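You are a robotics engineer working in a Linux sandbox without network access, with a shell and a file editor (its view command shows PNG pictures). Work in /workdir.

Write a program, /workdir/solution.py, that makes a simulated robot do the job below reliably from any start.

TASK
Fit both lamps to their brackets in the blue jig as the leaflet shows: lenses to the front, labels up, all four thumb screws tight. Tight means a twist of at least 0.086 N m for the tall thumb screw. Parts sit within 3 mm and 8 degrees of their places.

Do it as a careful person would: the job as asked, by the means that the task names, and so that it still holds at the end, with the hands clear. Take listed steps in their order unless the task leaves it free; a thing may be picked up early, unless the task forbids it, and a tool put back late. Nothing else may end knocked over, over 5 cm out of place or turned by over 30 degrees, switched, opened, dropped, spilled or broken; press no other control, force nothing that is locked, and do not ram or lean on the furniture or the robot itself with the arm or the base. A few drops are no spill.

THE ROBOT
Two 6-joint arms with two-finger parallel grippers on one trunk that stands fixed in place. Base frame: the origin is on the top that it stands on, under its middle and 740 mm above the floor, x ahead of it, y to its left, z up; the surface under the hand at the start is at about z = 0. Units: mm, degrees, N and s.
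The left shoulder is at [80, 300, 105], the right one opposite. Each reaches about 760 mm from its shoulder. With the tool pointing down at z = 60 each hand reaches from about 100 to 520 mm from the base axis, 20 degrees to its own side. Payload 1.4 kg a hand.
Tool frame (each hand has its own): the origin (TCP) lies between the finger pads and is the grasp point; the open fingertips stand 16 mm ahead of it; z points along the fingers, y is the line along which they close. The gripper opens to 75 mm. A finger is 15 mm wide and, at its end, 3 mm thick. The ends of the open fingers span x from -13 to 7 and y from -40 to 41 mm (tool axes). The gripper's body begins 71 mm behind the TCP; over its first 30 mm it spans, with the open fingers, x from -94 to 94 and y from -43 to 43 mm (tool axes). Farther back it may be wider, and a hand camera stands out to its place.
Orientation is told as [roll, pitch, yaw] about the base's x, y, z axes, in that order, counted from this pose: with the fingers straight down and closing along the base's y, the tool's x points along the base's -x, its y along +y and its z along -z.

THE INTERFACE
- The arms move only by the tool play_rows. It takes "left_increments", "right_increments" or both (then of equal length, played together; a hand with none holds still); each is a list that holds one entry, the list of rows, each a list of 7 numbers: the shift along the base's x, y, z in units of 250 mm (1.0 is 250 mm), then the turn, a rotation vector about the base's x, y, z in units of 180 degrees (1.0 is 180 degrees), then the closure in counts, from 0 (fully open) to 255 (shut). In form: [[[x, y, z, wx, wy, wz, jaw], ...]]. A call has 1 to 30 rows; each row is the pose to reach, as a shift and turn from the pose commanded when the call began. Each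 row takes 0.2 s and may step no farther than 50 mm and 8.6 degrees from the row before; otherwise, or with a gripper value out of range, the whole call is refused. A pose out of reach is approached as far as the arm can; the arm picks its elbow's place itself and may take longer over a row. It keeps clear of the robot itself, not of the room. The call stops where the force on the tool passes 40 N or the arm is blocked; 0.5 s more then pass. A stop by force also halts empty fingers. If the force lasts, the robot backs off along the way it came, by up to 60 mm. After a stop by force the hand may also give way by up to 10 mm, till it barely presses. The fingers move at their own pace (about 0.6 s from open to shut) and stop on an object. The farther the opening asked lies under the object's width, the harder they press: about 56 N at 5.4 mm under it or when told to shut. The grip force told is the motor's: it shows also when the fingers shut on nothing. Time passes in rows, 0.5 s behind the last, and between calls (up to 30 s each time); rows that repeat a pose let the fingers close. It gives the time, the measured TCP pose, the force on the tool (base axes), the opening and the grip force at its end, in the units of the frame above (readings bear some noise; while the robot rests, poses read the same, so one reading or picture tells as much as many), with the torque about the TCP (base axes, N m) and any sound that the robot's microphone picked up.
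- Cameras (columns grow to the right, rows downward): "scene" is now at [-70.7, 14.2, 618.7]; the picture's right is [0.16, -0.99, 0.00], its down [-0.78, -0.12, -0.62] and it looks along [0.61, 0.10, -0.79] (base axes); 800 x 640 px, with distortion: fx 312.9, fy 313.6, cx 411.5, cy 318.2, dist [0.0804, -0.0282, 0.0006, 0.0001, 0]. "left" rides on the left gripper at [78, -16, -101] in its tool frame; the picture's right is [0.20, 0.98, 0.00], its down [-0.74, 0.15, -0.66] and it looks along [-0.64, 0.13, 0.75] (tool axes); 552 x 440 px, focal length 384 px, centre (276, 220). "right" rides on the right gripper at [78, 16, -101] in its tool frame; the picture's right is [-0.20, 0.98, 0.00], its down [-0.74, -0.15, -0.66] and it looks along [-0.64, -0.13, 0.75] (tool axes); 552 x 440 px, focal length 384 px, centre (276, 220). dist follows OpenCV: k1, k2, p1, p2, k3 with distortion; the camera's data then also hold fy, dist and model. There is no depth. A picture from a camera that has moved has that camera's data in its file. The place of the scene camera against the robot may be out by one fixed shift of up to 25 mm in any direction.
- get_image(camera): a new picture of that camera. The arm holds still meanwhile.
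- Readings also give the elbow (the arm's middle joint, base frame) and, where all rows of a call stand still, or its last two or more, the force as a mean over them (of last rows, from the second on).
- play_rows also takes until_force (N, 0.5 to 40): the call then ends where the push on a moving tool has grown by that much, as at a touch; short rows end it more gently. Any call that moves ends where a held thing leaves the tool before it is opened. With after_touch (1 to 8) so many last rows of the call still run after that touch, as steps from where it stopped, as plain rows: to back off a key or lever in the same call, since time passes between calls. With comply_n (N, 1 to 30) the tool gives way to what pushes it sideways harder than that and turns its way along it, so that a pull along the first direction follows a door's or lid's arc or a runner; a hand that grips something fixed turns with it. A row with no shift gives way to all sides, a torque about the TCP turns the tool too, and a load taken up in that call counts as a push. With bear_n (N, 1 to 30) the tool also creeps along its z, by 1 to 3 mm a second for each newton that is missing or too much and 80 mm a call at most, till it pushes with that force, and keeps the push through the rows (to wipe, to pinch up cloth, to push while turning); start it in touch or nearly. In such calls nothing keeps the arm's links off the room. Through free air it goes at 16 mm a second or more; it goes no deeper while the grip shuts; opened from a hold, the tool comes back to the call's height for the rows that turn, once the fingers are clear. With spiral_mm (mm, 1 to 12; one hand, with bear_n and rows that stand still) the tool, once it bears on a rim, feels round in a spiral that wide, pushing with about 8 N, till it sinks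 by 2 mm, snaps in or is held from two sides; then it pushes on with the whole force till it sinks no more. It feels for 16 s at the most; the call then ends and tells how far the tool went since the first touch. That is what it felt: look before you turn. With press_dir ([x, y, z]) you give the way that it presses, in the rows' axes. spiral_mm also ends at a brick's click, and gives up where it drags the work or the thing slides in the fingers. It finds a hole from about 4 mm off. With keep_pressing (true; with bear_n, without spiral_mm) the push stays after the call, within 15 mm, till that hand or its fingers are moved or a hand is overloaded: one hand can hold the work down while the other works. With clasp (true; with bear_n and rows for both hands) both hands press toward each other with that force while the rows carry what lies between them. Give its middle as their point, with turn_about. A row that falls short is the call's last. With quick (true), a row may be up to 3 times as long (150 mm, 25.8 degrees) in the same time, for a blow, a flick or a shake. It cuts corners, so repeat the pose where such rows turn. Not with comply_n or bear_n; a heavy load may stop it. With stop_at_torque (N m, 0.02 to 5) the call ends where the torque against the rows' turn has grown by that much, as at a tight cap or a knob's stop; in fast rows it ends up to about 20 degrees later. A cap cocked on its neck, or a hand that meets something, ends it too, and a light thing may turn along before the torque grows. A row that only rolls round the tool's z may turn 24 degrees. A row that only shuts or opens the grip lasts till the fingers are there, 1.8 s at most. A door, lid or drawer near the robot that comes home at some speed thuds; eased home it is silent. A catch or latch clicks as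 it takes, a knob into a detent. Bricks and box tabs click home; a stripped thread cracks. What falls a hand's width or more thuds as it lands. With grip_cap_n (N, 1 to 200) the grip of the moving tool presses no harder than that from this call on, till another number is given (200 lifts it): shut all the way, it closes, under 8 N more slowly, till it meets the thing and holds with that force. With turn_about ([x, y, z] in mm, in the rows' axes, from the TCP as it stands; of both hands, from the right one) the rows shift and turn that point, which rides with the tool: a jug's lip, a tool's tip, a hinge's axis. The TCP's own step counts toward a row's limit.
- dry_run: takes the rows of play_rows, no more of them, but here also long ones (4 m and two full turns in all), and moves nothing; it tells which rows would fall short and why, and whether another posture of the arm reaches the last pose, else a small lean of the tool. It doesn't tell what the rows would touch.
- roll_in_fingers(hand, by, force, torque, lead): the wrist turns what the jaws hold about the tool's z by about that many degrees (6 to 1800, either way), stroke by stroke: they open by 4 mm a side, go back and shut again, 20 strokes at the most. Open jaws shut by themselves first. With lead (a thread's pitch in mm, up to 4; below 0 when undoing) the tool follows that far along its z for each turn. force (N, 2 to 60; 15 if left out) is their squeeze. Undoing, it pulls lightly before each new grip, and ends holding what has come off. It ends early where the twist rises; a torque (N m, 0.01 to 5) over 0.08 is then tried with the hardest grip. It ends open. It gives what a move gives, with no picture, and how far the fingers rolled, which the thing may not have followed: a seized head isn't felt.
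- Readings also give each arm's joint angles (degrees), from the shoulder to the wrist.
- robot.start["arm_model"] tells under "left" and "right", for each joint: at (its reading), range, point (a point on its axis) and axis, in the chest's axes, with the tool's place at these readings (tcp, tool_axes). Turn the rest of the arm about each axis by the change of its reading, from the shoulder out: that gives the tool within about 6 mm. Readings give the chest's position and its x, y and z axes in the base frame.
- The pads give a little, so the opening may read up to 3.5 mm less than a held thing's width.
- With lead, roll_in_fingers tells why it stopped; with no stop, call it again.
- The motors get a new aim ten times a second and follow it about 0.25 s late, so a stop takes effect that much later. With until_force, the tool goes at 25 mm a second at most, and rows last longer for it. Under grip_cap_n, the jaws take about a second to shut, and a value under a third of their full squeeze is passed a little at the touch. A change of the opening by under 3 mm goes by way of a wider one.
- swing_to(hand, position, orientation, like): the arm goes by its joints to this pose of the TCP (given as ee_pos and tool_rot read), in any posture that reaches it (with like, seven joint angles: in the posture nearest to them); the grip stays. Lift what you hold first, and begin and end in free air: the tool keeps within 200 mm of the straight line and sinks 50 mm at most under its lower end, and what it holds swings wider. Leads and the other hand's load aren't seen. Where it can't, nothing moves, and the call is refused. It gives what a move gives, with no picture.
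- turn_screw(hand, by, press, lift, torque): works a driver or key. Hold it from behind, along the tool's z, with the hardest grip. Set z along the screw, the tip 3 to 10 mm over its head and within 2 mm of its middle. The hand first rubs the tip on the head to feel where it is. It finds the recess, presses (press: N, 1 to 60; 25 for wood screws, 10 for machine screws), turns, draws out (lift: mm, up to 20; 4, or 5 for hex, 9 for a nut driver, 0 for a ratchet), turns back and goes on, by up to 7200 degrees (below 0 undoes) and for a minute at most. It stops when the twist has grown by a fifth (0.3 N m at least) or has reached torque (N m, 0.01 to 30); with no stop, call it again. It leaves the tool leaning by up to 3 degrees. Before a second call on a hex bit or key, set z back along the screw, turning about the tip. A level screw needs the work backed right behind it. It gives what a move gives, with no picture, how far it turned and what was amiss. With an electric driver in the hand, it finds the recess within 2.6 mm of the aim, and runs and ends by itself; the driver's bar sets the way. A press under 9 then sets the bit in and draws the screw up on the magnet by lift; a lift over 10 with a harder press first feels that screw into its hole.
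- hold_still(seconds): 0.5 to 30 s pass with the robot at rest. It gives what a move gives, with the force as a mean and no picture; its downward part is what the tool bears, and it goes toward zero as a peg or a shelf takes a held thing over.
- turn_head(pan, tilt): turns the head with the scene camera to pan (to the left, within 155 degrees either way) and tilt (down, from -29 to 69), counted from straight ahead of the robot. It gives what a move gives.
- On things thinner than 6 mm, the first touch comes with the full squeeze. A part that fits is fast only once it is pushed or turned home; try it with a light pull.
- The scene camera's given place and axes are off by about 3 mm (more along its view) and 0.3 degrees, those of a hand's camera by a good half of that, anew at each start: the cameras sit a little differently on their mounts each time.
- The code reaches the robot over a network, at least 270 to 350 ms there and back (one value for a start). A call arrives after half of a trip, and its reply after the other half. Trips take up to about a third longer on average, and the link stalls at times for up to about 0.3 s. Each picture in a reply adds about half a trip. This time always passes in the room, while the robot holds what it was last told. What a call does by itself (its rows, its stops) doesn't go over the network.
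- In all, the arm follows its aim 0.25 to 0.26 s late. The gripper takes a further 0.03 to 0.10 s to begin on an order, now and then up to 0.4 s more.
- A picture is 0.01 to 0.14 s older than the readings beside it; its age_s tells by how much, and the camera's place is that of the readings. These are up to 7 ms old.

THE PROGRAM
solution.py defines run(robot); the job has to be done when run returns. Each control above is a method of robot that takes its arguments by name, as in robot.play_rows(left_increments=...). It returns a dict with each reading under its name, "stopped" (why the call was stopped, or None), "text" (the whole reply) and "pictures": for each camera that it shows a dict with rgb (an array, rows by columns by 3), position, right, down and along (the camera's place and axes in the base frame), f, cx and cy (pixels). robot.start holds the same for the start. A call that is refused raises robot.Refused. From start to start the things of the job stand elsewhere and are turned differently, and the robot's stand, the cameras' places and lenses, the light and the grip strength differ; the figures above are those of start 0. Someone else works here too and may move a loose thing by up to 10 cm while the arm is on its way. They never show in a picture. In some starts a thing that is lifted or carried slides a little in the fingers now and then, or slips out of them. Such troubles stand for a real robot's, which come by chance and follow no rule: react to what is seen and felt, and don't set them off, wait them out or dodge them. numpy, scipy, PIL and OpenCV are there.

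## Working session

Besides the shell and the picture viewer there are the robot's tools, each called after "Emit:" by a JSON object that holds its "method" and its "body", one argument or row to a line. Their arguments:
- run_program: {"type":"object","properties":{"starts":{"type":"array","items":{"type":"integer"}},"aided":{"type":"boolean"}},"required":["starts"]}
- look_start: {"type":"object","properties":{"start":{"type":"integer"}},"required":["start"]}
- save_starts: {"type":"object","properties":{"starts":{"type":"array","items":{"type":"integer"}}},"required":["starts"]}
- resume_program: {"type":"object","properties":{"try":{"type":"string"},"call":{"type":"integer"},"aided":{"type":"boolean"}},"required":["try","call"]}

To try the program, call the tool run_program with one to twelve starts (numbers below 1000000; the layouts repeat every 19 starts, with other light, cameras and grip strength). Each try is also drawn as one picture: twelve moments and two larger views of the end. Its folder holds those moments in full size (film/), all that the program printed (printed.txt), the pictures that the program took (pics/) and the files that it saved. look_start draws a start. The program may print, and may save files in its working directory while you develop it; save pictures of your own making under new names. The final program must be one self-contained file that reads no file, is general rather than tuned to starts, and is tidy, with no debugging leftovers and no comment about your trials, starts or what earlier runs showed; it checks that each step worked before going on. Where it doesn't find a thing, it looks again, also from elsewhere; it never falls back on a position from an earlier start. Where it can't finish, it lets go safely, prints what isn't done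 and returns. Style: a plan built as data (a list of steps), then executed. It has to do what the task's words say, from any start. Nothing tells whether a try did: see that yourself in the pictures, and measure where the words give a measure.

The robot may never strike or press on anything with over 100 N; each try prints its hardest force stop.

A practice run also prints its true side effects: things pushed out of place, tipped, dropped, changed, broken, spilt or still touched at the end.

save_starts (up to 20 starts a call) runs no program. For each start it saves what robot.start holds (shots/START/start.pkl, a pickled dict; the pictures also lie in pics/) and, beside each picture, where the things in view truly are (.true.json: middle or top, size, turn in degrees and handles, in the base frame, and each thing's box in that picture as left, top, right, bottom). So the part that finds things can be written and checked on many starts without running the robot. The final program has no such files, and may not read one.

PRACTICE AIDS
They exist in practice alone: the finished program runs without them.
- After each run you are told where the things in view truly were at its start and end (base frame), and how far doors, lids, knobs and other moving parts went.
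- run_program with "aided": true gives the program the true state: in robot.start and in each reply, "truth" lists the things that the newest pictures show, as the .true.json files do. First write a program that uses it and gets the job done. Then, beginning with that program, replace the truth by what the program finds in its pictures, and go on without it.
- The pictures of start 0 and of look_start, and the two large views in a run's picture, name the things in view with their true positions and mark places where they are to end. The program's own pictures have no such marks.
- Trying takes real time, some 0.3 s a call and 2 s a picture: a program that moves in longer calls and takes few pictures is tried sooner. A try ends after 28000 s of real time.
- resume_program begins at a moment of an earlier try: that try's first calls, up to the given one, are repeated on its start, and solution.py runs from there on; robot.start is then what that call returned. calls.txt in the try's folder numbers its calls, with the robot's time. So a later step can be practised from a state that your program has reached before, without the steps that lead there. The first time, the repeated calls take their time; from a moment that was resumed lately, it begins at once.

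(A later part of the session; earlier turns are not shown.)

```bash
cd /workdir; cat src/f_cell.py src/j_plan.py
```

```text
# ---------------------------------------------------------------- what stands where, and getting about

LANES = np.arange(-600.0, 601.0, 40.0)  # strips of the table, by their y
GAZE = unit(np.array([0, -0.2, 1]))  # the way from a hand's camera to what shows just over the fingertips


class Thing:
    """A part. Its pose is in the base frame, or in the tool's frame while it is held."""

    def __init__(self, shape, pose, fitted=False):
        self.shape, self.pose, self.fitted = shape, pose, fitted
        self.in_holder = False
        self.doubtful = False  # it may rest in another way than its pose tells
        self.examined = False  # its pose comes from a close look

    @property
    def middle(self):
        return apply(self.pose, self.shape.middle)

    @property
    def on_jig(self):
        return self.middle[2] > NEST_TOP


class Cell:
    """The robot and what it knows of its surroundings."""

    def __init__(self, robot):
        self.robot = robot
        self.arms = {}
        self.arms.update({hand: Arm(robot, hand, self.arms) for hand in SIDE})
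        self.left, self.right = self.arms["left"], self.arms["right"]
        self.jig, self.things, self.sockets, self.screwings, self.head_shift = None, [], [], {}, np.zeros(3)
        self.backdrop = np.full(len(LANES), 1000.0)
        self.done = set()  # the steps of the plan whose results hold

    def other(self, arm):
        return self.right if arm is self.left else self.left

    def loose(self, shape):
        return [thing for thing in self.things if thing.shape is shape and not thing.fitted]

    def nest(self, number, arm=None):
        """Where a nest is; given an arm, as that arm last saw it."""
        return arm.nests[number] if arm and number in arm.nests else self.jig @ shift(number * NEST_PITCH * X)

    def before_backdrop(self, points):
        return np.interp(points[:, 1], LANES, self.backdrop) - points[:, 0]

    def scenery(self, view, but=None):
        """The shapes that may hide another, posed in the camera's frame."""
        items = [(JIG, self.jig)] if but not in (JIG, NEST) else []
        items += [(thing.shape, thing.pose) for thing in self.things if thing is not but]
        items += [(arm.load.shape, arm.pose @ arm.load.pose) for arm in self.arms.values() if arm.load not in (None, but)]
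        items = [(shape, inv(view.pose) @ pose) for shape, pose in items]
        return [(shape, pose) for shape, pose in items if pose[2, 3] > 20 and norm(pose[:3, 3]) < 500]

    def obstacles(self, but=None):
        """Boxes around everything on the table."""
        boxes = [(self.jig, box(-50, 187, -55, 55, -NEST_TOP, 8 - NEST_TOP))]
        boxes += [(self.nest(k), solid) for k in (0, 1)
                  for solid in (box(-28, 34, -45, 45, -10, 9), box(-28, 34, -24, 24, -NEST_TOP, 29))]
        boxes += [(thing.pose, thing.shape.corners) for thing in self.things if thing is not but]
        boxes += [(shift(*socket, 0), box(-45, 45, -45, 45, 0, HOLDER_TOP)) for socket in self.sockets]
        return [(inv(pose), corners.min(0), corners.max(0)) for pose, corners in boxes]

    def rooms(self, arm, joints, boxes, whole=True):
        """The arm's distances from the surroundings and from the robot; whole takes in the fingers and their load."""
        tool, pivots, _ = arm.chain.unfold(joints)
        spine = np.vstack([pivots[2:5], apply(tool, [-44, 0, -170]), apply(tool, [-44, 0, -120])])
        links = np.vstack([np.linspace(a, b, 5) for a, b in zip(spine, spine[1:])])
        points = [arm.hull]
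        if whole:
            points.append(finger_points(arm.opening))
            if arm.load:
                points.append(apply(arm.load.pose, dotted(arm.load.shape.corners, 25)))
        points = np.vstack([links, apply(tool, np.vstack(points))])
        off_backdrop = 0.89 * self.before_backdrop(points) + 0.45 * points[:, 2]
        distance = np.min([points[:, 2], off_backdrop, clearance(points, boxes)], axis=0)
        distance[:len(links)] -= 38
        return np.array([distance.min(), arm.elbow_room(joints) - 6])

    def room(self, arm, joints, boxes, whole=True):
        return self.rooms(arm, joints, boxes, whole).min()

    def travel(self, arm, goal):
        """Take an arm to these joint angles, over whatever lies between."""
        def raised(joints, height):
            pose = arm.chain.pose(joints)
            if pose[2, 3] >= height:
                return joints
            return arm.chain.solve(shift((height - pose[2, 3]) * Z) @ pose, joints, 4, LEANING)[0]

        def between(a, b):
            step = gap(arm.chain.pose(b), arm.chain.pose(a))
            count = int(max(norm(step[:3]) / 30, norm(step[3:]) / 7, np.abs(b - a).max() / 7)) + 1
            return np.linspace(a, b, count + 1)[1:] if np.abs(b - a).max() > 0.01 else np.empty((0, 6))

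        def routes():
            for height in (0, 110, 150, 190, 230, 270):
                yield [start, raised(start, height), raised(goal, height), goal]
            for change, height in zip(np.random.default_rng(0).normal(0, 16, (36, 6)), (0, 110, 170) * 12):
                a, b = raised(start, height), raised(goal, height)
                yield [start, a, np.clip((a + b) / 2 + change, arm.chain.low + 4, arm.chain.high - 4), b, goal]

        def spare(joints):
            """The room beyond what is wanted, which is less near an end that has little."""
            place = arm.chain.pose(joints)[:3, 3]
            wanted = np.min([[30, 12]] + [rooms + 0.15 * norm(place - end) for end, rooms in ends], axis=0)
            return (self.rooms(arm, joints, boxes) - wanted).min()

        boxes, start, options = self.obstacles(), arm.joints, []
        ends = [(arm.chain.pose(q)[:3, 3], self.rooms(arm, q, boxes)) for q in (start, goal)]
        for stops in routes():
            path = np.vstack([between(a, b) for a, b in zip(stops, stops[1:])] + [goal])
            options.append((min(spare(joints) for joints in path), path))
            if options[-1][0] > -2 - 0.1 * len(options):
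                break
        path = max(options, key=lambda option: option[0])[1]
        arm.play(arm.led(np.vstack([path, goal, goal])))

    def strain(self, arm, poses, boxes):
        """How awkward some poses are for an arm: 0 with ample room and easy joints, infinite out of reach."""
        postures = []
        for pose in poses:
            postures.append(arm.posture(pose))
            if postures[-1] is None:
                return np.inf
        room = min(self.room(arm, joints, boxes, whole=False) for joints in postures)
        if room < -5:
            return np.inf
        stretch = max(40 - min(joints[2] for joints in postures), 0)
        return max(20 - room, 0) + 3 * max(6 - room, 0) + 0.04 * abs(postures[0][5]) + 0.4 * stretch

    def choose(self, arm, options):
        """Of (cost, poses) options, the last pose of the one that suits the arm best."""
        boxes = self.obstacles()
        costs = [cost + self.strain(arm, poses, boxes) for cost, poses in options]
        if min(costs, default=np.inf) == np.inf:
            raise OutOfReach(f"the {arm.hand} hand cannot reach there")
        return options[np.argmin(costs)][1][-1]

    def look_at(self, arm, target, attitude, distance):
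        """A hand's picture with the target just over the fingertips, from as near to this attitude as there is room."""
        boxes, options = self.obstacles(), []
        changes = sorted(product((0, 30, -30, 60, -60), (0, 15, -15, 30), (0, 30, 60, 90)),
                         key=lambda change: np.abs(change) @ [0.8, 1.2, 0.4])
        for yaw, pitch, rise in changes:
            pose = turn(Z, yaw) @ attitude @ turn(Y, pitch)
            pose[:3, 3] = target - pose[:3, :3] @ apply(arm.mount, (distance + rise) * GAZE)
            joints = arm.posture(pose, exact=False)
            camera = arm.chain.pose(joints) @ arm.mount
            way = unit(target - camera[:3, 3])
            good_view = way @ camera[:3, :3] @ GAZE > 0.95 and way[2] < -0.42
            options.append((min(self.room(arm, joints, boxes), 22) - 50 * (not good_view), joints))
            if options[-1][0] >= 22:
                break
        self.travel(arm, max(options, key=lambda option: option[0])[1])
        return arm.look()

    def park(self, arm):
        goal = np.array([55 * arm.side * arm.chain.axes[0, 2], 5, 85, 65, 90, 0])
        if np.abs(goal - arm.joints).max() > 8:
            self.travel(arm, goal)

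    # -------- seeing

    def head_view(self, pan=5.0):
        self.robot.turn_head(pan=pan, tilt=58.0)
        view = View(self.robot.get_image(camera="scene")["pictures"]["scene"])
        view.pose = shift(self.head_shift) @ view.pose
        for arm in self.arms.values():
            tool, pivots, _ = arm.chain.unfold(arm.joints)
            spine = np.vstack([pivots[0] * [1, 1, 0], pivots[1:5], apply(tool, [-40, 0, -80]), tool[:3, 3]])
            ball = prism(circle(48, 8), 2, -40, 40)
            solids = [np.vstack([a + ball, b + ball]) for a, b in zip(spine, spine[1:])]
            view.blocked |= view.cover(solids + [spine[0] + box(-45, 50, -110, 110, 0, 10)], inv(view.pose))
        return view

    def sight(self, view, shape, pose, mm, degrees, but=None, axes=np.eye(4)):
        """Fit a shape near a pose in the base frame, which may be off by mm and degrees along the given axes."""
        to_camera = inv(view.pose)
        guess = to_camera @ pose
        reach = np.clip(1.5 * np.max(mm) * view.focal[0] / max(guess[2, 3], 80), 5, 18)
        fit = Fit(view, shape, guess, spread(mm, degrees, to_camera @ axes), reach, self.scenery(view, but or shape))
        fit.place = view.pose @ fit.pose
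        return fit


# ---------------------------------------------------------------- the plan

FRONT, REAR = 0, 1
ATTEMPTS = 8


def check_lamps(cell):
    """See that both lamps still sit in their places."""
    for number in (REAR, FRONT):
        view = cell.look_at(cell.left, apply(cell.nest(number), 40 * Z), from_side(cell.left, 20, 55), 215)
        seat = seat_of(LAMP, see_nest(cell, cell.left, view, number))
        fit = cell.sight(view, LAMP, seat, 1.5, 2.5, but=on_nest(cell, LAMP, number))
        miss = gap(fit.place, seat)
        if fit.share < 0.5 or norm(miss[:3]) > 5 or norm(miss[3:]) > 8:
            press_lamp(cell, cell.left, number)
            raise Trouble("a lamp has left its place")


def clear_hands(cell):
    """Set down whatever the hands still hold, and take them away."""
    for arm in cell.arms.values():
        if arm.load:
            set_aside(cell, arm)
        cell.park(arm)


PLAN = [
    ("find the jig", (get_ready,)),
    ("calibrate the arms on the jig", (calibrate,)),
    ("put a bracket into the rear nest", (seat_part, BRACKET, REAR)),
    ("put a bracket into the front nest", (seat_part, BRACKET, FRONT)),
    ("put a lamp into the rear bracket", (seat_part, LAMP, REAR)),
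    ("put a lamp into the front bracket", (seat_part, LAMP, FRONT)),
    ("fit and tighten the rear lamp's left screw", (fit_screw, "left", REAR)),
    ("fit and tighten the front lamp's left screw", (fit_screw, "left", FRONT)),
    ("fit and tighten the rear lamp's right screw", (fit_screw, "right", REAR)),
    ("fit and tighten the front lamp's right screw", (fit_screw, "right", FRONT)),
    ("check that the lamps sit right", (check_lamps,)),
    ("take the hands away", (clear_hands,)),
]


def draw_back(cell):
    for arm in cell.arms.values():
        if arm.load and not holds(arm, arm.load.shape):
            arm.load = None
        if arm.pose[2, 3] < 160:
            with suppress(Trouble):
                back_off(arm)
        if not arm.load:
            arm.open_to(75)


def regroup(cell):
    """After a mishap, draw the hands back and look over the nests and the table anew."""
    draw_back(cell)
    if (calibrate,) not in cell.done:
        return
    arm = cell.right if cell.left.load else cell.left
    cell.park(cell.other(arm))
    for number in (REAR, FRONT):
        screwed = any(work.screw and work.number == number for work in cell.screwings.values())
        if not screwed and not inspect(cell, arm, LAMP, number):
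            inspect(cell, arm, BRACKET, number)
    survey(cell)
    for thing in cell.things:
        thing.doubtful = not (thing.on_jig or thing.in_holder)


def carry_out(cell, plan):
    """Do the first step whose result does not hold, again and again; tells the titles of those that are left."""
    failures, upset = Counter(), False
    while True:
        pending = [(title, step) for title, step in plan if step not in cell.done]
        if not pending or failures[pending[0][1]] >= ATTEMPTS:
            return [title for title, _ in pending]
        title, step = pending[0]
        try:
            if upset:
                regroup(cell)
            else:
                step[0](cell, *step[1:])
                cell.done.add(step)
            upset = False
        except (Trouble, cell.robot.Refused) as trouble:
            print(f"Could not {title}: {trouble}.")
            failures[step], upset = failures[step] + 1, True


def run(robot):
    cell = Cell(robot)
    undone = carry_out(cell, PLAN)
    if not undone:
        print("Both lamps are fitted and all four screws are tight.")
        return
    for _ in range(3):
        with suppress(Trouble, robot.Refused):
            draw_back(cell)
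            clear_hands(cell)
            break
    print("Not done: " + "; ".join(undone) + ".")
```

```bash
cd /workdir; cat src/h_carry.py
```

```text
# ---------------------------------------------------------------- planning how to get a part into a hand

DIP = 30.0  # by how much the fingers lean against a screw's axis
LOWER_TIP = np.array([-5.1, 0, 16])  # the corner of the fingertips that lies deepest along a screw
SCREW_GRASP = DOWN @ shift(1.6, 0, HEAD_LENGTH / 2 - 1) @ turn(Y, DIP) @ shift(-LOWER_TIP)
EARS = [np.array([0, side * (EAR_FACE - EAR_THICKNESS / 2), AXIS_HEIGHT]) for side in (1, -1)]
STEEPEST = 49.0  # the hand leans no more than this near the table
DETOUR = 20.0  # the cost of setting a part down and taking it anew
TAKE, PUT = 0, 1

# The tool's pose in a part's frame. With a working grasp the part can be fitted; the others only move it about.
Grasp = namedtuple("Grasp", "pose cost working")
Rest = namedtuple("Rest", "pose cost slack")


def pitched(tip, degrees, depth=0.0):
    """A tool pose with the fingertips at or beyond a point, closing along y, and the hand leaning toward -x."""
    return shift(tip) @ turn(Y, -degrees) @ DOWN @ shift((depth - 16) * Z)


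PITCHES = {pitch: 0.2 * abs(pitch - 15) + 0.6 * max(pitch - 30, 0) for pitch in range(-15, 50, 5)}  # with their costs
GRASPS = {
    BRACKET: [Grasp(pitched(ear - 13 * Z, pitch), PITCHES[pitch], True) for ear, pitch in product(EARS, PITCHES)]
    + [Grasp(pitched(ear, pitch, 4), 3, False) for ear, pitch in product(EARS, range(-110, 111, 10))],
    LAMP: [Grasp(pitched((13 + 5.5 * np.sin(np.radians(pitch))) * Z, pitch), PITCHES[pitch], True) for pitch in PITCHES]
    + [Grasp(turn(X, roll) @ turn(Z, flip) @ pitched(0 * Z, pitch, 5), 3, False)
       for roll, flip, pitch in product((0, 90), (0, 180), range(0, 360, 15))],
    SCREW: [Grasp(SCREW_GRASP, 0, True)]
    + [Grasp(pitched(0 * Z, pitch, 3.5 if abs(pitch) <= 120 else 0.5), 3, False) for pitch in range(-170, 181, 10)],
}


def rests_for(cell, thing):
    """The ways to set a part down on clear spots, which lie in front of each arm and between the two."""
    grid = np.array(list(product(range(150, 460, 15), range(-420, 421, 20), [5.0])))
    free = np.minimum(clearance(grid, cell.obstacles(thing)), cell.before_backdrop(grid))
    free -= norm(np.ptp(thing.shape.corners, axis=0)) / 2
    merits = [np.minimum(free, 50) - 0.15 * norm(grid[:, :2] - arm.base * [1, 0.8] - [280, 0], axis=1)
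              for arm in cell.arms.values()]
    merits += [np.minimum(free, 50) - 0.15 * norm(grid[:, :2] - [190, 0], axis=1)] * 4
    rests = []
    for merit in merits:
        best = np.where(free > -99, merit, -np.inf).argmax()
        for k, (resting, slack) in enumerate(zip(STANCES[thing.shape], SLACKS[thing.shape])):
            cost = DETOUR + 2 * max(5 - free[best], 0) + 6 * (k > 0)
            headings = [0] if thing.shape is SCREW and k == 0 else range(0, 360, 30)
            rests += [Rest(shift(*grid[best, :2], 0) @ pose, cost, slack) for pose in headed(resting, headings)]
        free[norm(grid - grid[best], axis=1) < 40] = -np.inf
    return rests


def eased(rest, pose, grasp):
    """A part's pose for setting it down, tilted within the rest's slack so that the hand leans less."""
    way = (pose @ grasp)[:3, 2]
    return turn_in_place(pose, unit(np.cross(way, -Z)), np.clip(np.degrees(np.arccos(-way[2])) - 34, 0, rest.slack))


class Handling:
    """The cheapest way to get a part into a hand that can use it, if need be by setting it down and taking it anew.

    grips are (arm, grasp) pairs, and ends the costs of using the part in each of them. The table of costs has an
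    entry for taking and for putting the part in each rest, twin and grip; an entry is a guess until it is weighed.
    """

    def __init__(self, cell, thing, grips, ends):
        self.cell, self.thing, self.grips, self.ends = cell, thing, grips, np.array(ends)
        self.boxes, self.twins = cell.obstacles(thing), TWINS[thing.shape]
        self.rests = [Rest(thing.pose, np.inf, 0)] + rests_for(cell, thing)
        ups = np.einsum("rj,tjk,hkl->lrth", [rest.pose[2] for rest in self.rests], self.twins, [g.pose for _, g in grips])
        leans, askew = np.degrees(np.arccos(np.clip(-ups[2], -1, 1))), np.abs(ups[1])
        guess = np.where(askew < 0.35, 0.4 * np.maximum(leans - 34, 0) + 10 * askew, np.inf)
        _, rest_costs, slacks = (np.array(column)[:, None, None] for column in zip(*self.rests))
        self.costs = np.array([np.where(leans <= STEEPEST, guess + [grasp.cost for _, grasp in grips], np.inf),
                               np.where(leans <= STEEPEST + slacks, guess + rest_costs, np.inf)])
        self.costs[:, 1:] += 3
        self.weighed = np.zeros(self.costs.shape, bool)
        self.find_route()

    def find_route(self):
        """The entries along the way that is cheapest for all that is known."""
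        takes, puts = self.costs.min(2)
        held = self.ends
        for _ in range(4):
            resting = (takes + held).min(1)
            held = np.minimum(held, (puts + resting[:, None]).min(0))
        self.total, self.route, rest = (takes[0] + held).min(), [], 0
        while self.total < np.inf:
            grip = (takes[rest] + held).argmin()
            self.route.append((TAKE, rest, self.costs[TAKE, rest, :, grip].argmin(), grip))
            if held[grip] == self.ends[grip]:
                break
            rest = (puts[:, grip] + resting).argmin()
            self.route.append((PUT, rest, self.costs[PUT, rest, :, grip].argmin(), grip))

    def poses(self, entry):
        """The arm, the grasp and the part's pose of an entry."""
        kind, rest, twin, grip = entry
        arm, grasp = self.grips[grip]
        pose = self.rests[rest].pose @ self.twins[twin]
        return arm, grasp, eased(self.rests[rest], pose, grasp.pose) if kind == PUT else pose

    def weigh_route(self):
        """Replace the guesses along the route by what the arms make of them; tells whether there were any."""
        guessed = [entry for entry in self.route if not self.weighed[entry]]
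        for entry in guessed:
            arm, grasp, pose = self.poses(entry)
            tool = pose @ grasp.pose
            fingers = apply(tool, finger_points(OPENINGS[self.thing.shape]))
            rooms = np.minimum(clearance(fingers, self.boxes), fingers[:, 2] - floor_under(self.thing.shape, pose) + 2)
            cost = 0.3 * (np.maximum(3 - rooms, 0) ** 2).sum() - 3 * (entry[1] > 0)
            cost += self.cell.strain(arm, [tool, backed(tool, 45), shift(45 * Z) @ tool], self.boxes) if cost < 60 else np.inf
            self.costs[entry] += cost
            self.weighed[entry] = True
        self.find_route()
        return bool(guessed)


def floor_under(shape, pose):
    return apply(pose, shape.corners)[:, 2].min()


def plan_handling(cell, things, use):
    """The best Handling for one of some parts; use(arm, grasp) lists the tool's poses at work, or is None."""
    grips, ends = list(product(cell.arms.values(), GRASPS[things[0].shape])), []
    for arm, grasp in grips:
        poses = use(arm, grasp.pose) if grasp.working else None
        ends.append(np.inf if poses is None else cell.strain(arm, poses, cell.obstacles()))
    ways = [Handling(cell, thing, grips, ends) for thing in things]
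    while True:
        way = min(ways, key=lambda way: way.total - 200 * way.thing.on_jig + 0.02 * norm(way.thing.middle - cell.jig[:3, 3]))
        if way.total == np.inf:
            raise OutOfReach("no hand can get at the part")
        if not way.weigh_route():
            return way


# ---------------------------------------------------------------- picking parts up and setting them down

def holds(arm, shape):
    return WIDTHS[shape][0] < arm.opening < WIDTHS[shape][1]


def see_held(cell, arm, view, fresh=False):
    """Refine the pose of a bracket or a lamp in the fingers, where it may have slid or swung."""
    load, tool = arm.load, arm.pose
    mm, degrees = ([3, 2, 3], [4, 4.5, 2.5]) if fresh else ([1.5, 0.15, 1.5], [0.3, 2.2, 0.3])

    def fit_from(slid, swung):
        guess = tool @ shift(slid * Z) @ shift(10 * Z) @ turn(Y, swung) @ shift(-10 * Z) @ load.pose
        return cell.sight(view, load.shape, guess, mm, degrees, but=load, axes=tool)

    fit = fit_from(0, 0)
    if fit.share < 0.78:
        fits = [fit_from(slid, swung) for slid, swung in product((0, 4, 9), (0, 7, -7)) if slid or swung]
        fit = max([fit] + fits, key=lambda each: each.share + 0.07 * (each is fit))
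    if fit.share < 0.55 or not holds(arm, load.shape):
        load.doubtful = True
        raise Trouble("the part is no longer in the fingers as it was")
    load.pose = inv(tool) @ fit.place


def see_screw_held(cell, arm):
    """Refine where the head lies between the fingers; the camera looks along the screw."""
    screw, tool = arm.load, arm.pose
    fit = cell.sight(arm.look(), SCREW, tool @ screw.pose, [3, 0.5, 2.5], 0.1, but=screw, axes=tool @ screw.pose)
    if not holds(arm, SCREW) or fit.share < 0.6:
        screw.doubtful = True
        raise Trouble("the screw is no longer in the fingers as it was")
    slid = (inv(tool @ screw.pose) @ fit.place)[:3, 3]
    screw.pose = screw.pose @ shift(slid - np.clip(slid[2], -1.5, 1.5) * Z)


def close_on(cell, arm, thing, in_hand):
    """Shut the fingers on a thing, which then is the arm's load."""
    arm.open_to(0)
    if not holds(arm, thing.shape):
        arm.open_to(OPENINGS[thing.shape])
        raise Trouble("the fingers did not close on the part")
    cell.things.remove(thing)
    arm.load, thing.pose, thing.in_holder, thing.doubtful = thing, in_hand, False, True


def take_screw(cell, arm, screw, grasp):
    """From a little way back, grasp a screw and lift it."""
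    arm.settle(shift(0.4 * Z) @ screw.pose @ grasp.pose, tolerance=1.0, pace=4)
    close_on(cell, arm, screw, inv(grasp.pose))
    arm.ease(shift(12 * Z) @ arm.pose, pace=3)
    arm.move(shift(25 * Z) @ arm.pose)
    if grasp.working:
        see_screw_held(cell, arm)


def take(cell, arm, thing, grasp):
    """From a little way back, grasp a bracket or a lamp and lift it."""
    aside = 0.4 * arm.side
    for allowed in (1.8, 1.8, 1.8, 2.2, 2.6, 3.0):
        goal = thing.pose @ grasp.pose @ shift(aside * Y)
        arm.settle(backed(goal, 24 if grasp.working else 42), tolerance=1.0, tries=2)
        arm.ease(shift(-Z) @ goal, pace=4)
        if arm.pose[2, 3] - goal[2, 3] < allowed:
            break
        # A finger has landed on the part, and the hand has rolled away from it.
        aside -= 1.1 * np.sign(turn_of(inv(goal) @ arm.pose)[0])
        arm.ease(stand_off(thing, grasp), pace=6)
        if not see_resting(cell, arm.look(), thing, 4):
            raise Trouble("the part is not where it was seen")
    else:
        raise Trouble("the fingers do not get around the part")
    slip = (inv(arm.pose) @ thing.pose - inv(grasp.pose))[:3, 3] * [1, 0, 1]
    close_on(cell, arm, thing, shift(slip) @ inv(grasp.pose))
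    arm.move(shift(45 * Z) @ arm.pose, pace=10)
    see_held(cell, arm, arm.look(), fresh=True)


def stand_off(thing, grasp):
    """The pose from which the hand has its last look at a part before it grasps it."""
    return backed(thing.pose @ grasp.pose, 20 if thing.shape is SCREW else 32 if grasp.working else 50)


def pick_up(cell, arm, thing, grasp):
    """Find a part from close by and take it; tells whether it still was where the grasp was planned for."""
    planned = thing.pose
    cell.park(cell.other(arm))
    view = cell.look_at(arm, thing.middle, planned @ grasp.pose, 195 if thing.shape is SCREW else 215)
    thing.doubtful = not seek(cell, view, thing)
    if thing.doubtful or norm(gap(thing.pose, planned) * [1, 1, 1, 1, 1, 2]) > 30:
        return False
    near = stand_off(thing, grasp)
    arm.open_to(OPENINGS[SCREW] if thing.shape is SCREW else 75)
    cell.travel(arm, arm.posture(backed(near, 25 * (thing.shape is SCREW)), exact=False))
    arm.settle(near, tolerance=2.5, tries=2)
    if not see_resting(cell, arm.look(), thing, 2.5):
        arm.move(backed(near, 25))
        thing.doubtful = True
        return False
    arm.open_to(OPENINGS[thing.shape])
    (take_screw if thing.shape is SCREW else take)(cell, arm, thing, grasp)
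    return True


def put_down(cell, arm, pose):
    """Set the load down on the table at a pose, and draw the hand back."""
    thing = arm.load
    tool = pose @ inv(thing.pose)
    cell.travel(arm, arm.posture(shift(50 * Z) @ tool, exact=False))
    arm.settle(shift(12 * Z) @ tool, tolerance=2, tries=2)
    arm.ease(shift(0.5 * Z) @ arm.feel_down(tool, apply(inv(tool), pose[:3, 3] * [1, 1, 0])))
    arm.open_to(OPENINGS[thing.shape])
    thing.pose, arm.load, thing.doubtful = arm.pose @ thing.pose, None, True
    cell.things.append(thing)
    arm.ease(backed(arm.pose, 20), pace=5)
    arm.move(backed(arm.pose, 35))
    arm.open_to(75)


def set_aside(cell, arm):
    """Set the load down wherever that is easiest."""
    thing, options = arm.load, []
    for rest, twin in product(rests_for(cell, thing), TWINS[thing.shape]):
        tool = eased(rest, rest.pose @ twin, inv(thing.pose)) @ inv(thing.pose)
        if abs(tool[2, 1]) < 0.35 and -tool[2, 2] > np.cos(np.radians(STEEPEST + 8)):
            options.append((rest.cost + 10 * abs(tool[2, 1]), [shift(45 * Z) @ tool, tool]))
    put_down(cell, arm, cell.choose(arm, options) @ thing.pose)


def fetch(cell, shape, use):
    """Get a part into a hand that can use it, and tell which arm that is."""
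    for arm in cell.arms.values():
        if arm.load and (arm.load.doubtful or arm.load.shape is not shape or use(arm, inv(arm.load.pose)) is None):
            set_aside(cell, arm)
        elif arm.load:
            return arm
    for _ in range(20):
        if not cell.loose(shape):
            search_table(cell, shape)
        doubtful = [thing for thing in cell.loose(shape) if thing.doubtful]
        if doubtful:
            examine(cell, doubtful[0])
            continue
        way = plan_handling(cell, cell.loose(shape), use)
        arm, grasp, way.thing.pose = way.poses(way.route[0])
        if not pick_up(cell, arm, way.thing, grasp):
            continue
        if len(way.route) == 1:
            arm.load.doubtful = False
            return arm
        put_down(cell, arm, way.poses(way.route[1])[2])
    raise Trouble("the part does not come to hand")


# ---------------------------------------------------------------- seating brackets and lamps

def seat_of(shape, nest):
    return nest @ shift((AXIS_HEIGHT if shape is LAMP else 0) * Z)


def see_nest(cell, arm, view, number):
    """Where a nest is as this arm reckons its own place, by the picture if that shows enough of it."""
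    fit = cell.sight(view, NEST, cell.nest(number), 2.5, 0.6)
    if fit.share > 0.7 and fit.support > 60:
        arm.nests[number] = fit.place
    return cell.nest(number, arm)


def lower_into(cell, arm, number, x):
    """Set the load down in a nest, coming from x and along its rear wall; tells whether it went all the way in."""
    load = arm.load
    high, low, to_wall = (54, 40, 0.5) if load.shape is LAMP else (40, 22, 2.5)

    def tool_for(x, z):
        return seat_of(load.shape, cell.nest(number, arm)) @ shift(x, 0, z) @ inv(load.pose)

    cell.travel(arm, arm.posture(tool_for(x, high), exact=False))
    see_held(cell, arm, arm.look())
    arm.settle(tool_for(x, low), tolerance=1.5, tries=2)
    view = arm.look()
    see_held(cell, arm, view)
    see_nest(cell, arm, view, number)
    arm.settle(tool_for(x, low - 4), tolerance=1.0)
    arm.ease(tool_for(x, 10), tool_for(to_wall, 6), tool_for(0.5, -1.5), pace=2.5, push=-4 * Z)
    miss = gap(arm.pose @ load.pose, tool_for(0, 0) @ load.pose)
    if miss[2] < 2.2 and norm(miss[:2]) < 4:
        arm.play(arm.shaken(arm.joints))
        return True
    arm.ease(tool_for(x, low), pace=4)
    return False


def on_nest(cell, shape, number):
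    return next((thing for thing in cell.things if thing.shape is shape and thing.on_jig
                 and norm((thing.pose - cell.nest(number))[:2, 3]) < 40), None)


def inspect(cell, arm, shape, number):
    """Look for a part in a nest, list it as fitted or as lying askew there, and tell whether it is there at all."""
    thing = on_nest(cell, shape, number)
    if thing is None:
        thing = Thing(shape, seat_of(shape, cell.nest(number)))
        cell.things.append(thing)
    for yaw in (0, -30 * arm.side):
        view = cell.look_at(arm, apply(cell.nest(number), 25 * Z), tool_pose(0 * X, (0, -15, yaw)), 205)
        seat = seat_of(shape, see_nest(cell, arm, view, number))
        fit = cell.sight(view, shape, seat, 1.5, 2, but=thing)
        if fit.share < 0.68:
            tilts = product((0, 12, -12, 25, -25), (0, 10, -10))
            fits = [cell.sight(view, shape, seat @ shift(5 * Z) @ turn(Y, a) @ turn(X, b), 5, 6, but=thing) for a, b in tilts]
            fit = max([fit] + fits, key=lambda each: each.share + 0.1 * (each is fit))
        if fit.share > 0.6:
            break
    miss = gap(fit.place, seat)
    thing.fitted = fit.share > 0.6 and norm(miss[:3]) < 4.5 and norm(miss[3:]) < 8
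    thing.pose, thing.doubtful, thing.examined = seat if thing.fitted else fit.place, False, True
    (cell.done.add if thing.fitted else cell.done.discard)((seat_part, shape, number))
    if fit.share <= 0.6:
        cell.things.remove(thing)
    return fit.share > 0.6


def seat_part(cell, shape, number):
    """Put a bracket into a nest, or a lamp into the bracket there."""
    def use(arm, grasp):
        tool = seat_of(shape, cell.nest(number, arm)) @ grasp
        return [tool, shift(36 * Z) @ tool]

    for x in (0, -1.5, 1.5):
        arm = fetch(cell, shape, use)
        if not lower_into(cell, arm, number, x):
            continue
        arm.open_to(75 if shape is LAMP else 16)
        thing, arm.load = arm.load, None
        thing.pose = seat_of(shape, cell.nest(number, arm))
        cell.things.append(thing)
        arm.ease(backed(arm.pose, 20), pace=5)
        arm.move(backed(arm.pose, 20))
        arm.open_to(75)
        if not inspect(cell, arm, shape, number):
            raise Trouble("the part does not show in its nest")
        if thing.fitted:
            return
    if arm.load:
        arm.load.doubtful = True
    raise Trouble("the part does not go into its nest")
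```

```bash
cd /workdir; cat src/i_screws.py; cat dev/hook.py dev/full.py dev/mk.sh dev/ev.sh
```

```text
# ---------------------------------------------------------------- fitting the thumb screws

PITCH = 0.7
TIGHT = 0.086  # N m
FEELERS = [(0.5, 0), (1.7, 0), (-0.9, 0), (0.5, 1.4), (0.5, -1.4), (2.4, 1.2), (2.4, -1.2)]  # aims around a hole


def screw_seat(arm, nest):
    """The pose of a screw of this arm's side when it is home, with its x up."""
    out = arm.side * Y
    return nest @ frame(out * (EAR_FACE + HEAD_LENGTH / 2) + AXIS_HEIGHT * Z, Z, np.cross(out, Z), out)


def press_lamp(cell, arm, number):
    """Press a lamp down into its nest with the shut fingers."""
    top = apply(cell.nest(number, arm), [-6, 6 * arm.side, AXIS_HEIGHT + LAMP_HALF_HEIGHT])
    options = []
    for roll, dip in product(range(-40, 50, 10), (32, 40, 48)):
        tool = shift(top) @ from_side(arm, roll, dip) @ shift(-5, 0, -16)
        options.append((0.1 * abs(roll) + 0.2 * abs(dip - 44), [shift(-8 * Z) @ tool, shift(35 * Z) @ tool, tool]))
    tool = cell.choose(arm, options)
    arm.open_to(0)
    cell.travel(arm, arm.posture(shift(35 * Z) @ tool))
    arm.settle(shift(7 * Z) @ tool, tolerance=2, tries=2)
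    arm.ease(shift(-3 * Z) @ tool, pace=2, push=-12 * Z)
    if norm((arm.pose - tool)[:3, 3] * [0.5, 0.5, 1]) > 7:
        raise Trouble(f"the {arm.hand} hand does not rest on the lamp")


def grip_lamp(cell, arm, number):
    """Hold a lamp by its front and back and press it down, so that it cannot turn along with its screw."""
    tip = cell.nest(number, arm) @ shift(2.7, 7 * arm.side, AXIS_HEIGHT + 10)
    tools = [(dip, tip @ from_side(arm, 0, dip) @ shift(-16 * Z)) for dip in range(28, 54, 4)]
    tool = cell.choose(arm, [(0.2 * abs(dip - 42), [backed(tool, 45), tool]) for dip, tool in tools])
    arm.open_to(75)
    cell.travel(arm, arm.posture(backed(tool, 45)))
    arm.settle(backed(tool, 45), tolerance=3, tries=2)
    arm.settle(tool, tolerance=1.2, tries=2)
    arm.open_to(0)
    if abs(arm.opening - LAMP_DEPTH) > 7:
        raise Trouble(f"the {arm.hand} hand did not close on the lamp")
    arm.play(arm.shaken(arm.joints, push=-7 * Z))


class Screwing:
    """One hand's work on one screw. Its place is told by how far out from home it is, and by the hand's spin."""

    def __init__(self, cell, arm, number):
        self.cell, self.arm, self.number = cell, arm, number
        self.seat, self.in_hand = screw_seat(arm, cell.nest(number, arm)), inv(SCREW_GRASP)
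        self.spins = self.free_spins()
        self.middle, self.sweep = np.median(self.spins), self.spins[0] - self.spins[-1]
        self.screw, self.turned, self.twists, self.free_twist = None, 0.0, [], 0.0

    def tool(self, spin, out, aside=(0, 0)):
        return self.seat @ shift(*aside, out) @ turn(Z, spin) @ inv(self.in_hand)

    def place(self):
        """Where the hand has the head, in the seat's frame."""
        return (inv(self.seat) @ self.arm.pose @ self.in_hand)[:3, 3]

    def out(self):
        """How far from home the head should be by now."""
        return max(2.5 - PITCH * self.turned / 360, 0.1)

    def free_spins(self):
        """The stroke about the screw, in the sense that tightens it, that leaves the arm and its wrist most room."""
        boxes, runs, last, merits = self.cell.obstacles(), [], None, {}
        for spin in np.arange(75, -76, -7.5):
            postures = [self.arm.posture(self.tool(spin, out)) for out in (0, 12)]
            room = 0 if any(q is None for q in postures) else self.cell.room(self.arm, postures[0], boxes, whole=False)
            if room < 8:
                last = None
                continue
            if last is None or np.abs(postures[0] - last).max() > 20:
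                runs.append([])
            runs[-1].append(spin)
            last = postures[0]
            merits[spin] = min(room, last[4], 30) - 0.1 * abs(spin)
        spins = max(runs, key=len, default=[])
        if len(spins) < 5:
            raise OutOfReach(f"the {self.arm.hand} hand has no room to turn the screw")
        return max((spins[k:k + 12] for k in range(max(len(spins) - 11, 1))), key=lambda stroke: min(map(merits.get, stroke)))

    def approach(self):
        arm = self.arm
        self.in_hand = arm.load.pose if arm.load else inv(SCREW_GRASP)
        self.cell.travel(arm, arm.posture(self.tool(self.middle, 45), exact=False))

    def take_aim(self):
        """Come close and see where the nest is from there."""
        arm = self.arm
        arm.settle(self.tool(self.middle, 16), tolerance=2, tries=2)
        self.seat = screw_seat(arm, see_nest(self.cell, arm, arm.look(), self.number))

    def try_thread(self, aside):
        """Push the screw through the ear and begin to turn it; tells whether it then withstands a light pull."""
        arm, end = self.arm, max(self.middle - 30, self.spins[-1])
        self.take_aim()
        arm.settle(self.tool(self.middle, 12, aside), tolerance=0.7)
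        self.screw, self.turned, self.twists, arm.load = Thing(SCREW, self.seat, fitted=True), 0.0, [], None
        self.cell.things.append(self.screw)
        arm.ease(self.tool(self.middle, -1.5, aside), pace=1.0)
        arm.ease(self.tool(end, -1.5, aside), pace=25)
        pulled = self.place()[2] + 11
        arm.ease(self.tool(end, pulled, aside), pace=3)
        if self.place()[2] > pulled - 2.5:
            self.cell.things.remove(self.screw)
            self.screw, arm.load = None, Thing(SCREW, self.in_hand)
            return False
        arm.ease(self.tool(end, pulled - 11, aside), pace=6)
        return True

    def start_thread(self):
        if not any(self.try_thread(aside) for aside in FEELERS):
            self.arm.load.doubtful = True
            raise Trouble("the screw does not take in its thread")
        self.in_hand = inv(SCREW_GRASP)
        for _ in range(3):
            self.stroke()

    def regain_head(self):
        """Bring the open fingers back around the head, and forget the screw if it has fallen out."""
        arm = self.arm
        arm.play([arm.braced(arm.joints)] * 2, [arm.width, 40])
        self.take_aim()
        arm.settle(self.tool(self.middle, self.out()), tolerance=1.5, pace=4)
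        arm.open_to(0)
        if not holds(arm, SCREW):
            self.cell.things.remove(self.screw)
            self.screw = None
            raise Trouble("the screw is no longer in the lamp")

    def twist(self):
        """The twist that the hand puts on the screw, with the joints' friction in it."""
        arm = self.arm
        force, torque = (np.array(arm.reply[f"{arm.hand}_{name}"]) for name in ("wrist_force", "ft_torque"))
        return (torque + np.cross((arm.pose - arm.pose @ self.in_hand)[:3, 3] / 1000, force)) @ self.seat[:3, 2]

    def turn_once(self):
        """Take a fresh grip on the head and turn it on."""
        arm, joints, path = self.arm, self.arm.joints, []
        for spin in self.spins[::-1]:
            joints = arm.chain.solve(self.tool(spin, self.out()), joints, 3, LEANING)[0]
            path.append(joints)
        here = heading(inv(self.seat) @ arm.pose @ self.in_hand)
        back = arm.led([q for q, spin in zip(path, self.spins[::-1]) if spin > here] or path[-1:])
        commands = [arm.braced(arm.joints)] * 2 + back[:-1] + [arm.braced(path[-1])] + arm.shaken(path[-1])[2:]
        arm.play(commands, [arm.width] + [36] * (len(commands) - 1))
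        if norm((arm.pose - arm.chain.pose(path[-1]))[:3, 3]) > 2.5:
            arm.settle(arm.chain.pose(path[-1]), tolerance=2.5, tries=2)
        arm.play([arm.command] + arm.led(path[-2::-1], path[-1]), [0] * len(path))
        if not holds(arm, SCREW):
            raise Trouble("the fingers lost the screw's head")
        self.turned += self.spins[0] - heading(inv(self.seat) @ arm.pose @ self.in_hand)
        self.twists.append(self.twist())

    def stroke(self):
        for _ in range(3):
            with suppress(Trouble):
                return self.turn_once()
            self.regain_head()
        raise Trouble("the fingers keep losing the screw's head")

    def tighten(self):
        """Turn on till the whole thread is in and the twist stays well above that of the free-running screw."""
        while self.turned < 900:
            self.stroke()
            self.free_twist = np.median(self.twists[3:] or self.twists)
        while self.turned < 1400 or np.median(self.twists[-5:]) < self.free_twist + 2.5 * TIGHT:
            if self.turned > 3400:
                raise Trouble("the screw does not get tight")
            self.stroke()


def back_off(arm):
    """Draw the hand back along its fingers, which first let go of whatever is not their load."""
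    if arm.load is None and 5 < arm.opening < 60:
        with suppress(Trouble):
            arm.play([arm.braced(arm.joints)] * 2)
        arm.open_to(arm.opening + 20 if arm.opening > 5 else 40)
    arm.ease(backed(arm.pose, 16), pace=4)
    arm.move(backed(arm.pose, 30))


def fit_screw(cell, hand, number):
    """Put a screw through an ear into the lamp and tighten it, while the other hand holds the lamp."""
    arm = cell.arms[hand]
    helper = cell.other(arm)
    work = cell.screwings[hand, number] = cell.screwings.get((hand, number)) or Screwing(cell, arm, number)
    if not work.screw:
        fetch(cell, SCREW, lambda user, grasp: [work.tool(work.middle, 16)] if user is arm else None)
    work.approach()
    if work.screw:
        grip_lamp(cell, helper, number)
        work.regain_head()
    else:
        press_lamp(cell, helper, number)
        work.start_thread()
        back_off(helper)
        grip_lamp(cell, helper, number)
    work.tighten()
    for each in (arm, helper):
        back_off(each)
        each.open_to(75)



# ======== dev hooks
import pickle as _pk, os as _os, time as _time, traceback as _tb
np.set_printoptions(precision=2,suppress=True,linewidth=200)
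_N={'call':0,'pic':0,'t':0}; _VIEWS=[]
NAME={id(JIG):'JIG',id(NEST):'NEST',id(BRACKET):'BRACKET',id(LAMP):'LAMP',id(SCREW):'SCREW'}
class Spy:
    def __init__(s,r): _N['robot']=s; s.r=r; s.start=r.start; s.Refused=r.Refused; s.verbose=False
    def __getattr__(s,n):
        f=getattr(s.r,n)
        def g(**k):
            o=f(**k); _N['call']+=1
            if 't' in o: _N['t']=o['t']
            if _N['t']>_N.get('cap',3400): raise RuntimeError('time cap')
            if o.get('pictures') and o.get('truth'): _N['truth']=o['truth']
            if o.get('stopped'): say(f"STOPPED {n}: {o['stopped']}")
            extra={a:b for a,b in o.items() if not a.startswith(('left_','right_','chest','head','right joints','left joints')) and a not in('stops so far','stopped','text','t','pictures','taken','truth')}
            if extra: say('  NOTE',n,extra)
            return o
        return g
_LOG=open('log.txt','w')
def say(*a): print(f"[{_N['call']} {_N['t']:.0f}s]",*a,flush=True,file=_LOG)
def tell(*a): say(*a); print(f"[{_N['call']} {_N['t']:.0f}s]",*a,flush=True)
_vi=View.__init__
def _vinit(s,p):
    _vi(s,p); s.no=_N['call']; s.items=[]; _VIEWS.append(s)
    while len(_VIEWS)>1: _flush(_VIEWS.pop(0))
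View.__init__=_vinit
def _flush(v):
    _os.makedirs('dbg',exist_ok=True)
    d={k:x for k,x in v.__dict__.items() if k not in('smooth','blueness','brightness','rgb','blocked')}
    d['png']=cv2.imencode('.jpg',v.rgb[...,::-1],[1,96,cv2.IMWRITE_JPEG_SAMPLING_FACTOR,cv2.IMWRITE_JPEG_SAMPLING_FACTOR_444])[1]; d['blocked']=np.packbits(v.blocked)
    _pk.dump(d,open(f'dbg/{v.no:04d}.pkl','wb'))
_fi=Fit.__init__
def _finit(s,view,shape,guess,doubt,reach=8.0,others=()):
    _fi(s,view,shape,guess,doubt,reach,others)
    view.items.append(dict(name=NAME.get(id(shape),'?'),pose=s.pose,guess=guess,share=s.share,support=s.support,doubt=doubt,reach=reach,others=[(NAME.get(id(a)),b) for a,b in others]))
Fit.__init__=_finit
_sight=Cell.sight
def _s(s,view,shape,pose,*a,**k):
    f=_sight(s,view,shape,pose,*a,**k); say('  sight',NAME.get(id(shape)),f'share {f.share:.2f} n {f.support:.0f} at',f.place[:3,3],'moved',gap(f.place,pose)); return f
Cell.sight=_s
_settle=Arm.settle
def _st(s,goal,*a,**k):
    c=_N['call']; m=_settle(s,goal,*a,**k); say('  settle',s.hand,f"{_N['call']-c} calls",gap(s.pose,goal),'bias',s.bias); return m
Arm.settle=_st
_play=Arm.play
def _pl(s,path,*a,**k):
    try: return _play(s,path,*a,**k)
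    finally: say('    play',s.hand[0],len(path),'at',s.pose[:3,3],'q-cmd',s.joints-path[-1]+s.bias,'open',s.opening,s.reply[s.hand+'_gripper_force'],'F',s.reply[s.hand+'_wrist_force'])
Arm.play=_pl
_ease=Arm.ease
def _ea(s,*g,**k):
    o=_ease(s,*g,**k); say('  ease',s.hand,gap(s.pose,g[-1]),k.get('push','')); return o
Arm.ease=_ea
_look=Arm.look
def _lk(s):
    v=_look(s); v.hand=s.hand; v.tool=s.pose; v.mount=s.mount; v.opening=s.opening; return v
Arm.look=_lk
def things(cell):
    for t in cell.things: say('   ',NAME[id(t.shape)],t.pose[:3,3],f'head {heading(t.pose):.0f} lean {lean(t.pose):.0f}',t.fitted,round(getattr(t,'score',0),2))
class _P(_pk.Pickler):
    def persistent_id(s,o):
        if isinstance(o,Spy): return 'robot'
        if isinstance(o,Shape): return NAME[id(o)]
        if isinstance(o,type) and o.__name__ in('Cell','Arm','Chain','Thing'): return o.__name__
def checkpoint(cell,tag=''):
    _os.makedirs('ck',exist_ok=True)
    for a in cell.arms.values(): a.reply={k:v for k,v in a.reply.items() if k!='pictures'}
    def enc(o):
        if isinstance(o,(Cell,Arm,Chain,Thing,Screwing)):
            if id(o) not in memo: memo[id(o)]=d={'__cls':type(o).__name__}; d.update({k:enc(v) for k,v in o.__dict__.items()})
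            return memo[id(o)]
        if isinstance(o,Spy): return ('__ref','robot')
        if isinstance(o,Shape): return ('__ref',NAME[id(o)])
        if isinstance(o,list): return [enc(v) for v in o]
        if isinstance(o,set): return ('__done',[k for k,(_,st) in enumerate(PLAN) if st in o])
        if isinstance(o,dict): return {k:enc(v) for k,v in o.items()}
        return o
    memo={}; _pk.dump(enc(cell),open(f"ck/{_N['call']:04d}.pkl",'wb')); say('checkpoint',tag)
def restore(path,robot):
    memo={}; G=globals()
    def dec(o):
        if isinstance(o,dict) and '__cls' in o:
            if id(o) not in memo:
                memo[id(o)]=n=object.__new__(G[o['__cls']]); n.__dict__.update({k:dec(v) for k,v in o.items() if k!='__cls'})
            return memo[id(o)]
        if isinstance(o,tuple) and len(o)==2 and isinstance(o[0],str) and o[0]=='__ref': return robot if o[1]=='robot' else G[o[1]]
        if isinstance(o,tuple) and len(o)==2 and isinstance(o[0],str) and o[0]=='__done': return G.get('_Done',set)(PLAN[k][1] for k in o[1])
        if isinstance(o,list): return [dec(v) for v in o]
        if isinstance(o,dict): return {k:dec(v) for k,v in o.items()}
        return o
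    _N['call']=int(_os.path.basename(path)[:4])
    return dec(_pk.load(open(path,'rb')))
_run=run
def run(robot):
    try: main(Spy(robot))
    except Exception: tell(_tb.format_exc()[-700:])
    finally:
        for v in _VIEWS: _flush(v)

def truth(robot,tag='',near=(300,20),cam='right'):
    o=robot.get_image(camera=cam); T=o.get('truth') or []
    if isinstance(T,dict): T=T.get('things',T)
    say('      TRUE',tag,[(t['name'].split()[-1],t['centre'],t['yaw'],t['tilt'],{k:v for k,v in t.items() if k not in('name','centre','yaw','tilt','size','box','foot_top_z')}) for t in T if abs(t['centre'][0]-near[0])<50 and abs(t['centre'][1]-near[1])<90])
    return o

_AIDED=[None]
def near_truth(cam,at,r=75,names=('screw','bracket','lamp')):
    "aided only: the true things near a point"
    robot=_N['robot']
    if 'truth' not in robot.start and not _AIDED[0]: return ''
    T=robot.get_image(camera=cam).get('truth') or []
    return [(t['name'].split()[-1],[float(c) for c in t['centre']],t['yaw'],t['tilt']) for t in T if t['name'].split()[-1] in names and norm(np.array(t['centre'][:2])-at[:2])<r]
def _wrap(name,after):
    G=globals(); f=G[name]
    def g(*a,**k):
        say('>',name)
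        o=f(*a,**k); after(o,*a,**k); return o
    G[name]=g
_wrap('lower_into',lambda o,cell,arm,n,x:say('LOWERED',o,x,gap(arm.pose@arm.load.pose,seat_of(arm.load.shape,cell.nest(n,arm))),near_truth(arm.hand,cell.nest(n)[:3,3])))
_wrap('take',lambda o,cell,arm,th,g:say('TAKEN',NAME[id(th.shape)],arm.hand,g.working,gap(th.pose,inv(g.pose)),arm.opening))
_wrap('take_screw',lambda o,cell,arm,th,g:say('PICKED',arm.hand,g.working,(th.pose-inv(g.pose))[:3,3],arm.opening,(arm.pose@th.pose)[:3,3],f'lean {lean(arm.pose@th.pose):.0f}',near_truth(arm.hand,arm.pose[:3,3],35)))
_wrap('put_down',lambda o,cell,arm,P:say('PUT',NAME[id(cell.things[-1].shape)],arm.hand,P[:3,3],f'lean {lean(P):.0f}',cell.things[-1].pose[:3,3],near_truth(arm.hand,P[:3,3],50)))
_wrap('inspect',lambda o,cell,arm,sh,n:say('INSPECT',NAME[id(sh)],n,o,(seat_part,sh,n) in cell.done,last_truth(cell.nest(n)[:3,3],50)))
_wrap('regroup',lambda o,cell:checkpoint(cell,'regrouped'))
_wrap('search_table',lambda o,cell,sh:say('SEARCHED'))
def last_truth(at,r): return [(t['name'].split()[-1],[float(c) for c in t['centre']],t['yaw'],t['tilt']) for t in _N.get('truth',[]) if t['name'].split()[-1] in('screw','bracket','lamp') and norm(np.array(t['centre'][:2])-at[:2])<r]
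def _tilt(t): return np.degrees(np.arccos(np.clip(t.pose[2,0] if t.shape is LAMP else t.pose[2,2],-1,1)))
_ex=examine
def examine(cell,th):
    m=th.middle; n=NAME[id(th.shape)]; say('> examine'); _ex(cell,th); there=th in cell.things
    say('EXAMINED',n,m,'->',(NAME[id(th.shape)],th.middle.round(),f'tilt {_tilt(th):.0f} lean {lean(th.pose):.0f}',th.in_holder) if there else None,last_truth(th.middle,50))
_ph=plan_handling
def plan_handling(cell,things,use):
    t0=_time.time(); w=_ph(cell,things,use); out=''
    for e in w.route:
        a,g,P=w.poses(e); T=P@g.pose
        out+=f" {'take' if e[0]==TAKE else 'put'} {a.hand[0]}{'*' if g.working else ''} ({P[0,3]:.0f},{P[1,3]:.0f}) tilt{lean(P):.0f} lean{180-lean(T):.0f} c{w.costs[e]:.0f}"
    say('ROUTE',NAME[id(w.thing.shape)],f'{w.total:.0f} n{w.weighed.sum()} {_time.time()-t0:.1f}s',out); return w
_pu=pick_up
def pick_up(cell,arm,th,g):
    say('> pick_up'); o=_pu(cell,arm,th,g)
    if not o: say('MISSED',NAME[id(th.shape)],th.doubtful,th.middle,last_truth(th.middle,120))
    return o
_wrap('grip_lamp',lambda o,cell,arm,n:say('GRIPPED',arm.pose[:3,3]-cell.nest(n)[:3,3],arm.opening,arm.reply[arm.hand+'_wrist_force'],near_truth(arm.hand,cell.nest(n)[:3,3])))
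_wrap('press_lamp',lambda o,cell,arm,n:say('HELD',arm.pose[:3,3]-cell.nest(n)[:3,3],arm.reply[arm.hand+'_wrist_force']))
def _sv(o,cell,*a):
    things(cell); say('TRUTH',[(t['name'].split()[-1],[int(c) for c in t['centre']],t['yaw'],t['tilt']) for t in _N.get('truth',[]) if 'leaflet' not in t['name']])
_wrap('survey',_sv)
_fd=Arm.feel_down
def _fdn(s,goal,tip):
    o=_fd(s,goal,tip); say('  FELT',(o-goal)[2,3].round(1)); return o
Arm.feel_down=_fdn
_stt=Screwing.try_thread
def _sth(s,aside):
    o=_stt(s,aside); say('THREAD',o,aside,s.place(),near_truth(s.arm.hand,s.cell.nest(s.number)[:3,3])); return o
Screwing.try_thread=_sth
_sk=Screwing.turn_once
def _stk(s):
    out=s.out()
    try: _sk(s)
    finally:
        a=s.arm; h=s.cell.other(a); s.count=getattr(s,'count',0)+1
        say('STROKE',a.hand[0],s.number,f'{s.turned:.0f} out {out:.1f}',s.place(),f'spin {heading(inv(s.seat)@a.pose@s.in_hand):.0f}',f'twist {s.twist():.3f}',a.opening,'lag',a.command-a.joints,'helper',h.pose[:3,3]-s.cell.nest(s.number)[:3,3],'hT',h.reply[h.hand+'_ft_torque'],near_truth(a.hand,s.cell.nest(s.number)[:3,3]) if s.count%5==0 else '')
Screwing.turn_once=_stk
_print=print
def play_plan(cell,first=0,last=99):
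    cell.done|={step for _,step in PLAN[:first]}
    left=carry_out(cell,PLAN[:last+1]); tell('GAVE UP '+left[0] if left else 'DONE'); return left
class _Done(set):
    def add(s,step):
        new=step not in s; set.add(s,step)
        if new: say('===== done',step[0].__name__,[NAME.get(id(a),a) for a in step[1:]]); checkpoint(_N['cell'])
_ci=Cell.__init__
def _cinit(s,r): _ci(s,r); s.done=_Done(); _N['cell']=s
Cell.__init__=_cinit
def print(*a,**k):
    if 'file' not in k and not k: say('PRINT',*a)
    _print(*a,**k)
def resume(robot,*paths):
    "the checkpoint that matches robot.start"
    def d(p):
        c=restore('/workdir/runs/'+p,robot); t=max(a.reply['t'] for a in c.arms.values())
        return abs(t-robot.start['t'])+0.01*norm(np.array(c.left.reply['left_ee_pos'])-robot.start['left_ee_pos'])
    p=min(paths,key=d); cell=restore('/workdir/runs/'+p,robot); say('resumed',p); _N['cell']=cell; _AIDED[0]=True
    return cell
def main(robot):
    global ATTEMPTS; ATTEMPTS=5
    _N['cap']=3600; _run(robot)
#!/bin/bash
# usage: mk.sh experiment.py
cd /workdir; cat src/[a-z]_*.py dev/hook.py dev/$1 > solution.py; python -c "import ast;ast.parse(open('solution.py').read())" && wc -l solution.py
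#!/bin/bash
# ev.sh RUN_START [from-to]: the key events
grep -E "^\[[0-9]+ [0-9]+s\] (ROUTE|EXAMINED|MISSED|TAKEN|PICKED|PUT|INSPECT|LOWERED|PRINT|DROP|GOT|STOPPED|=====|FAILED|SEARCHED|THREAD)" /workdir/runs/$1/log.txt | sed -e 's/  */ /g' -e "s/'//g" -e 's/\.0\([],)]\)/\1/g' -e 's/\. / /g' | cut -c1-${2:-230}
```

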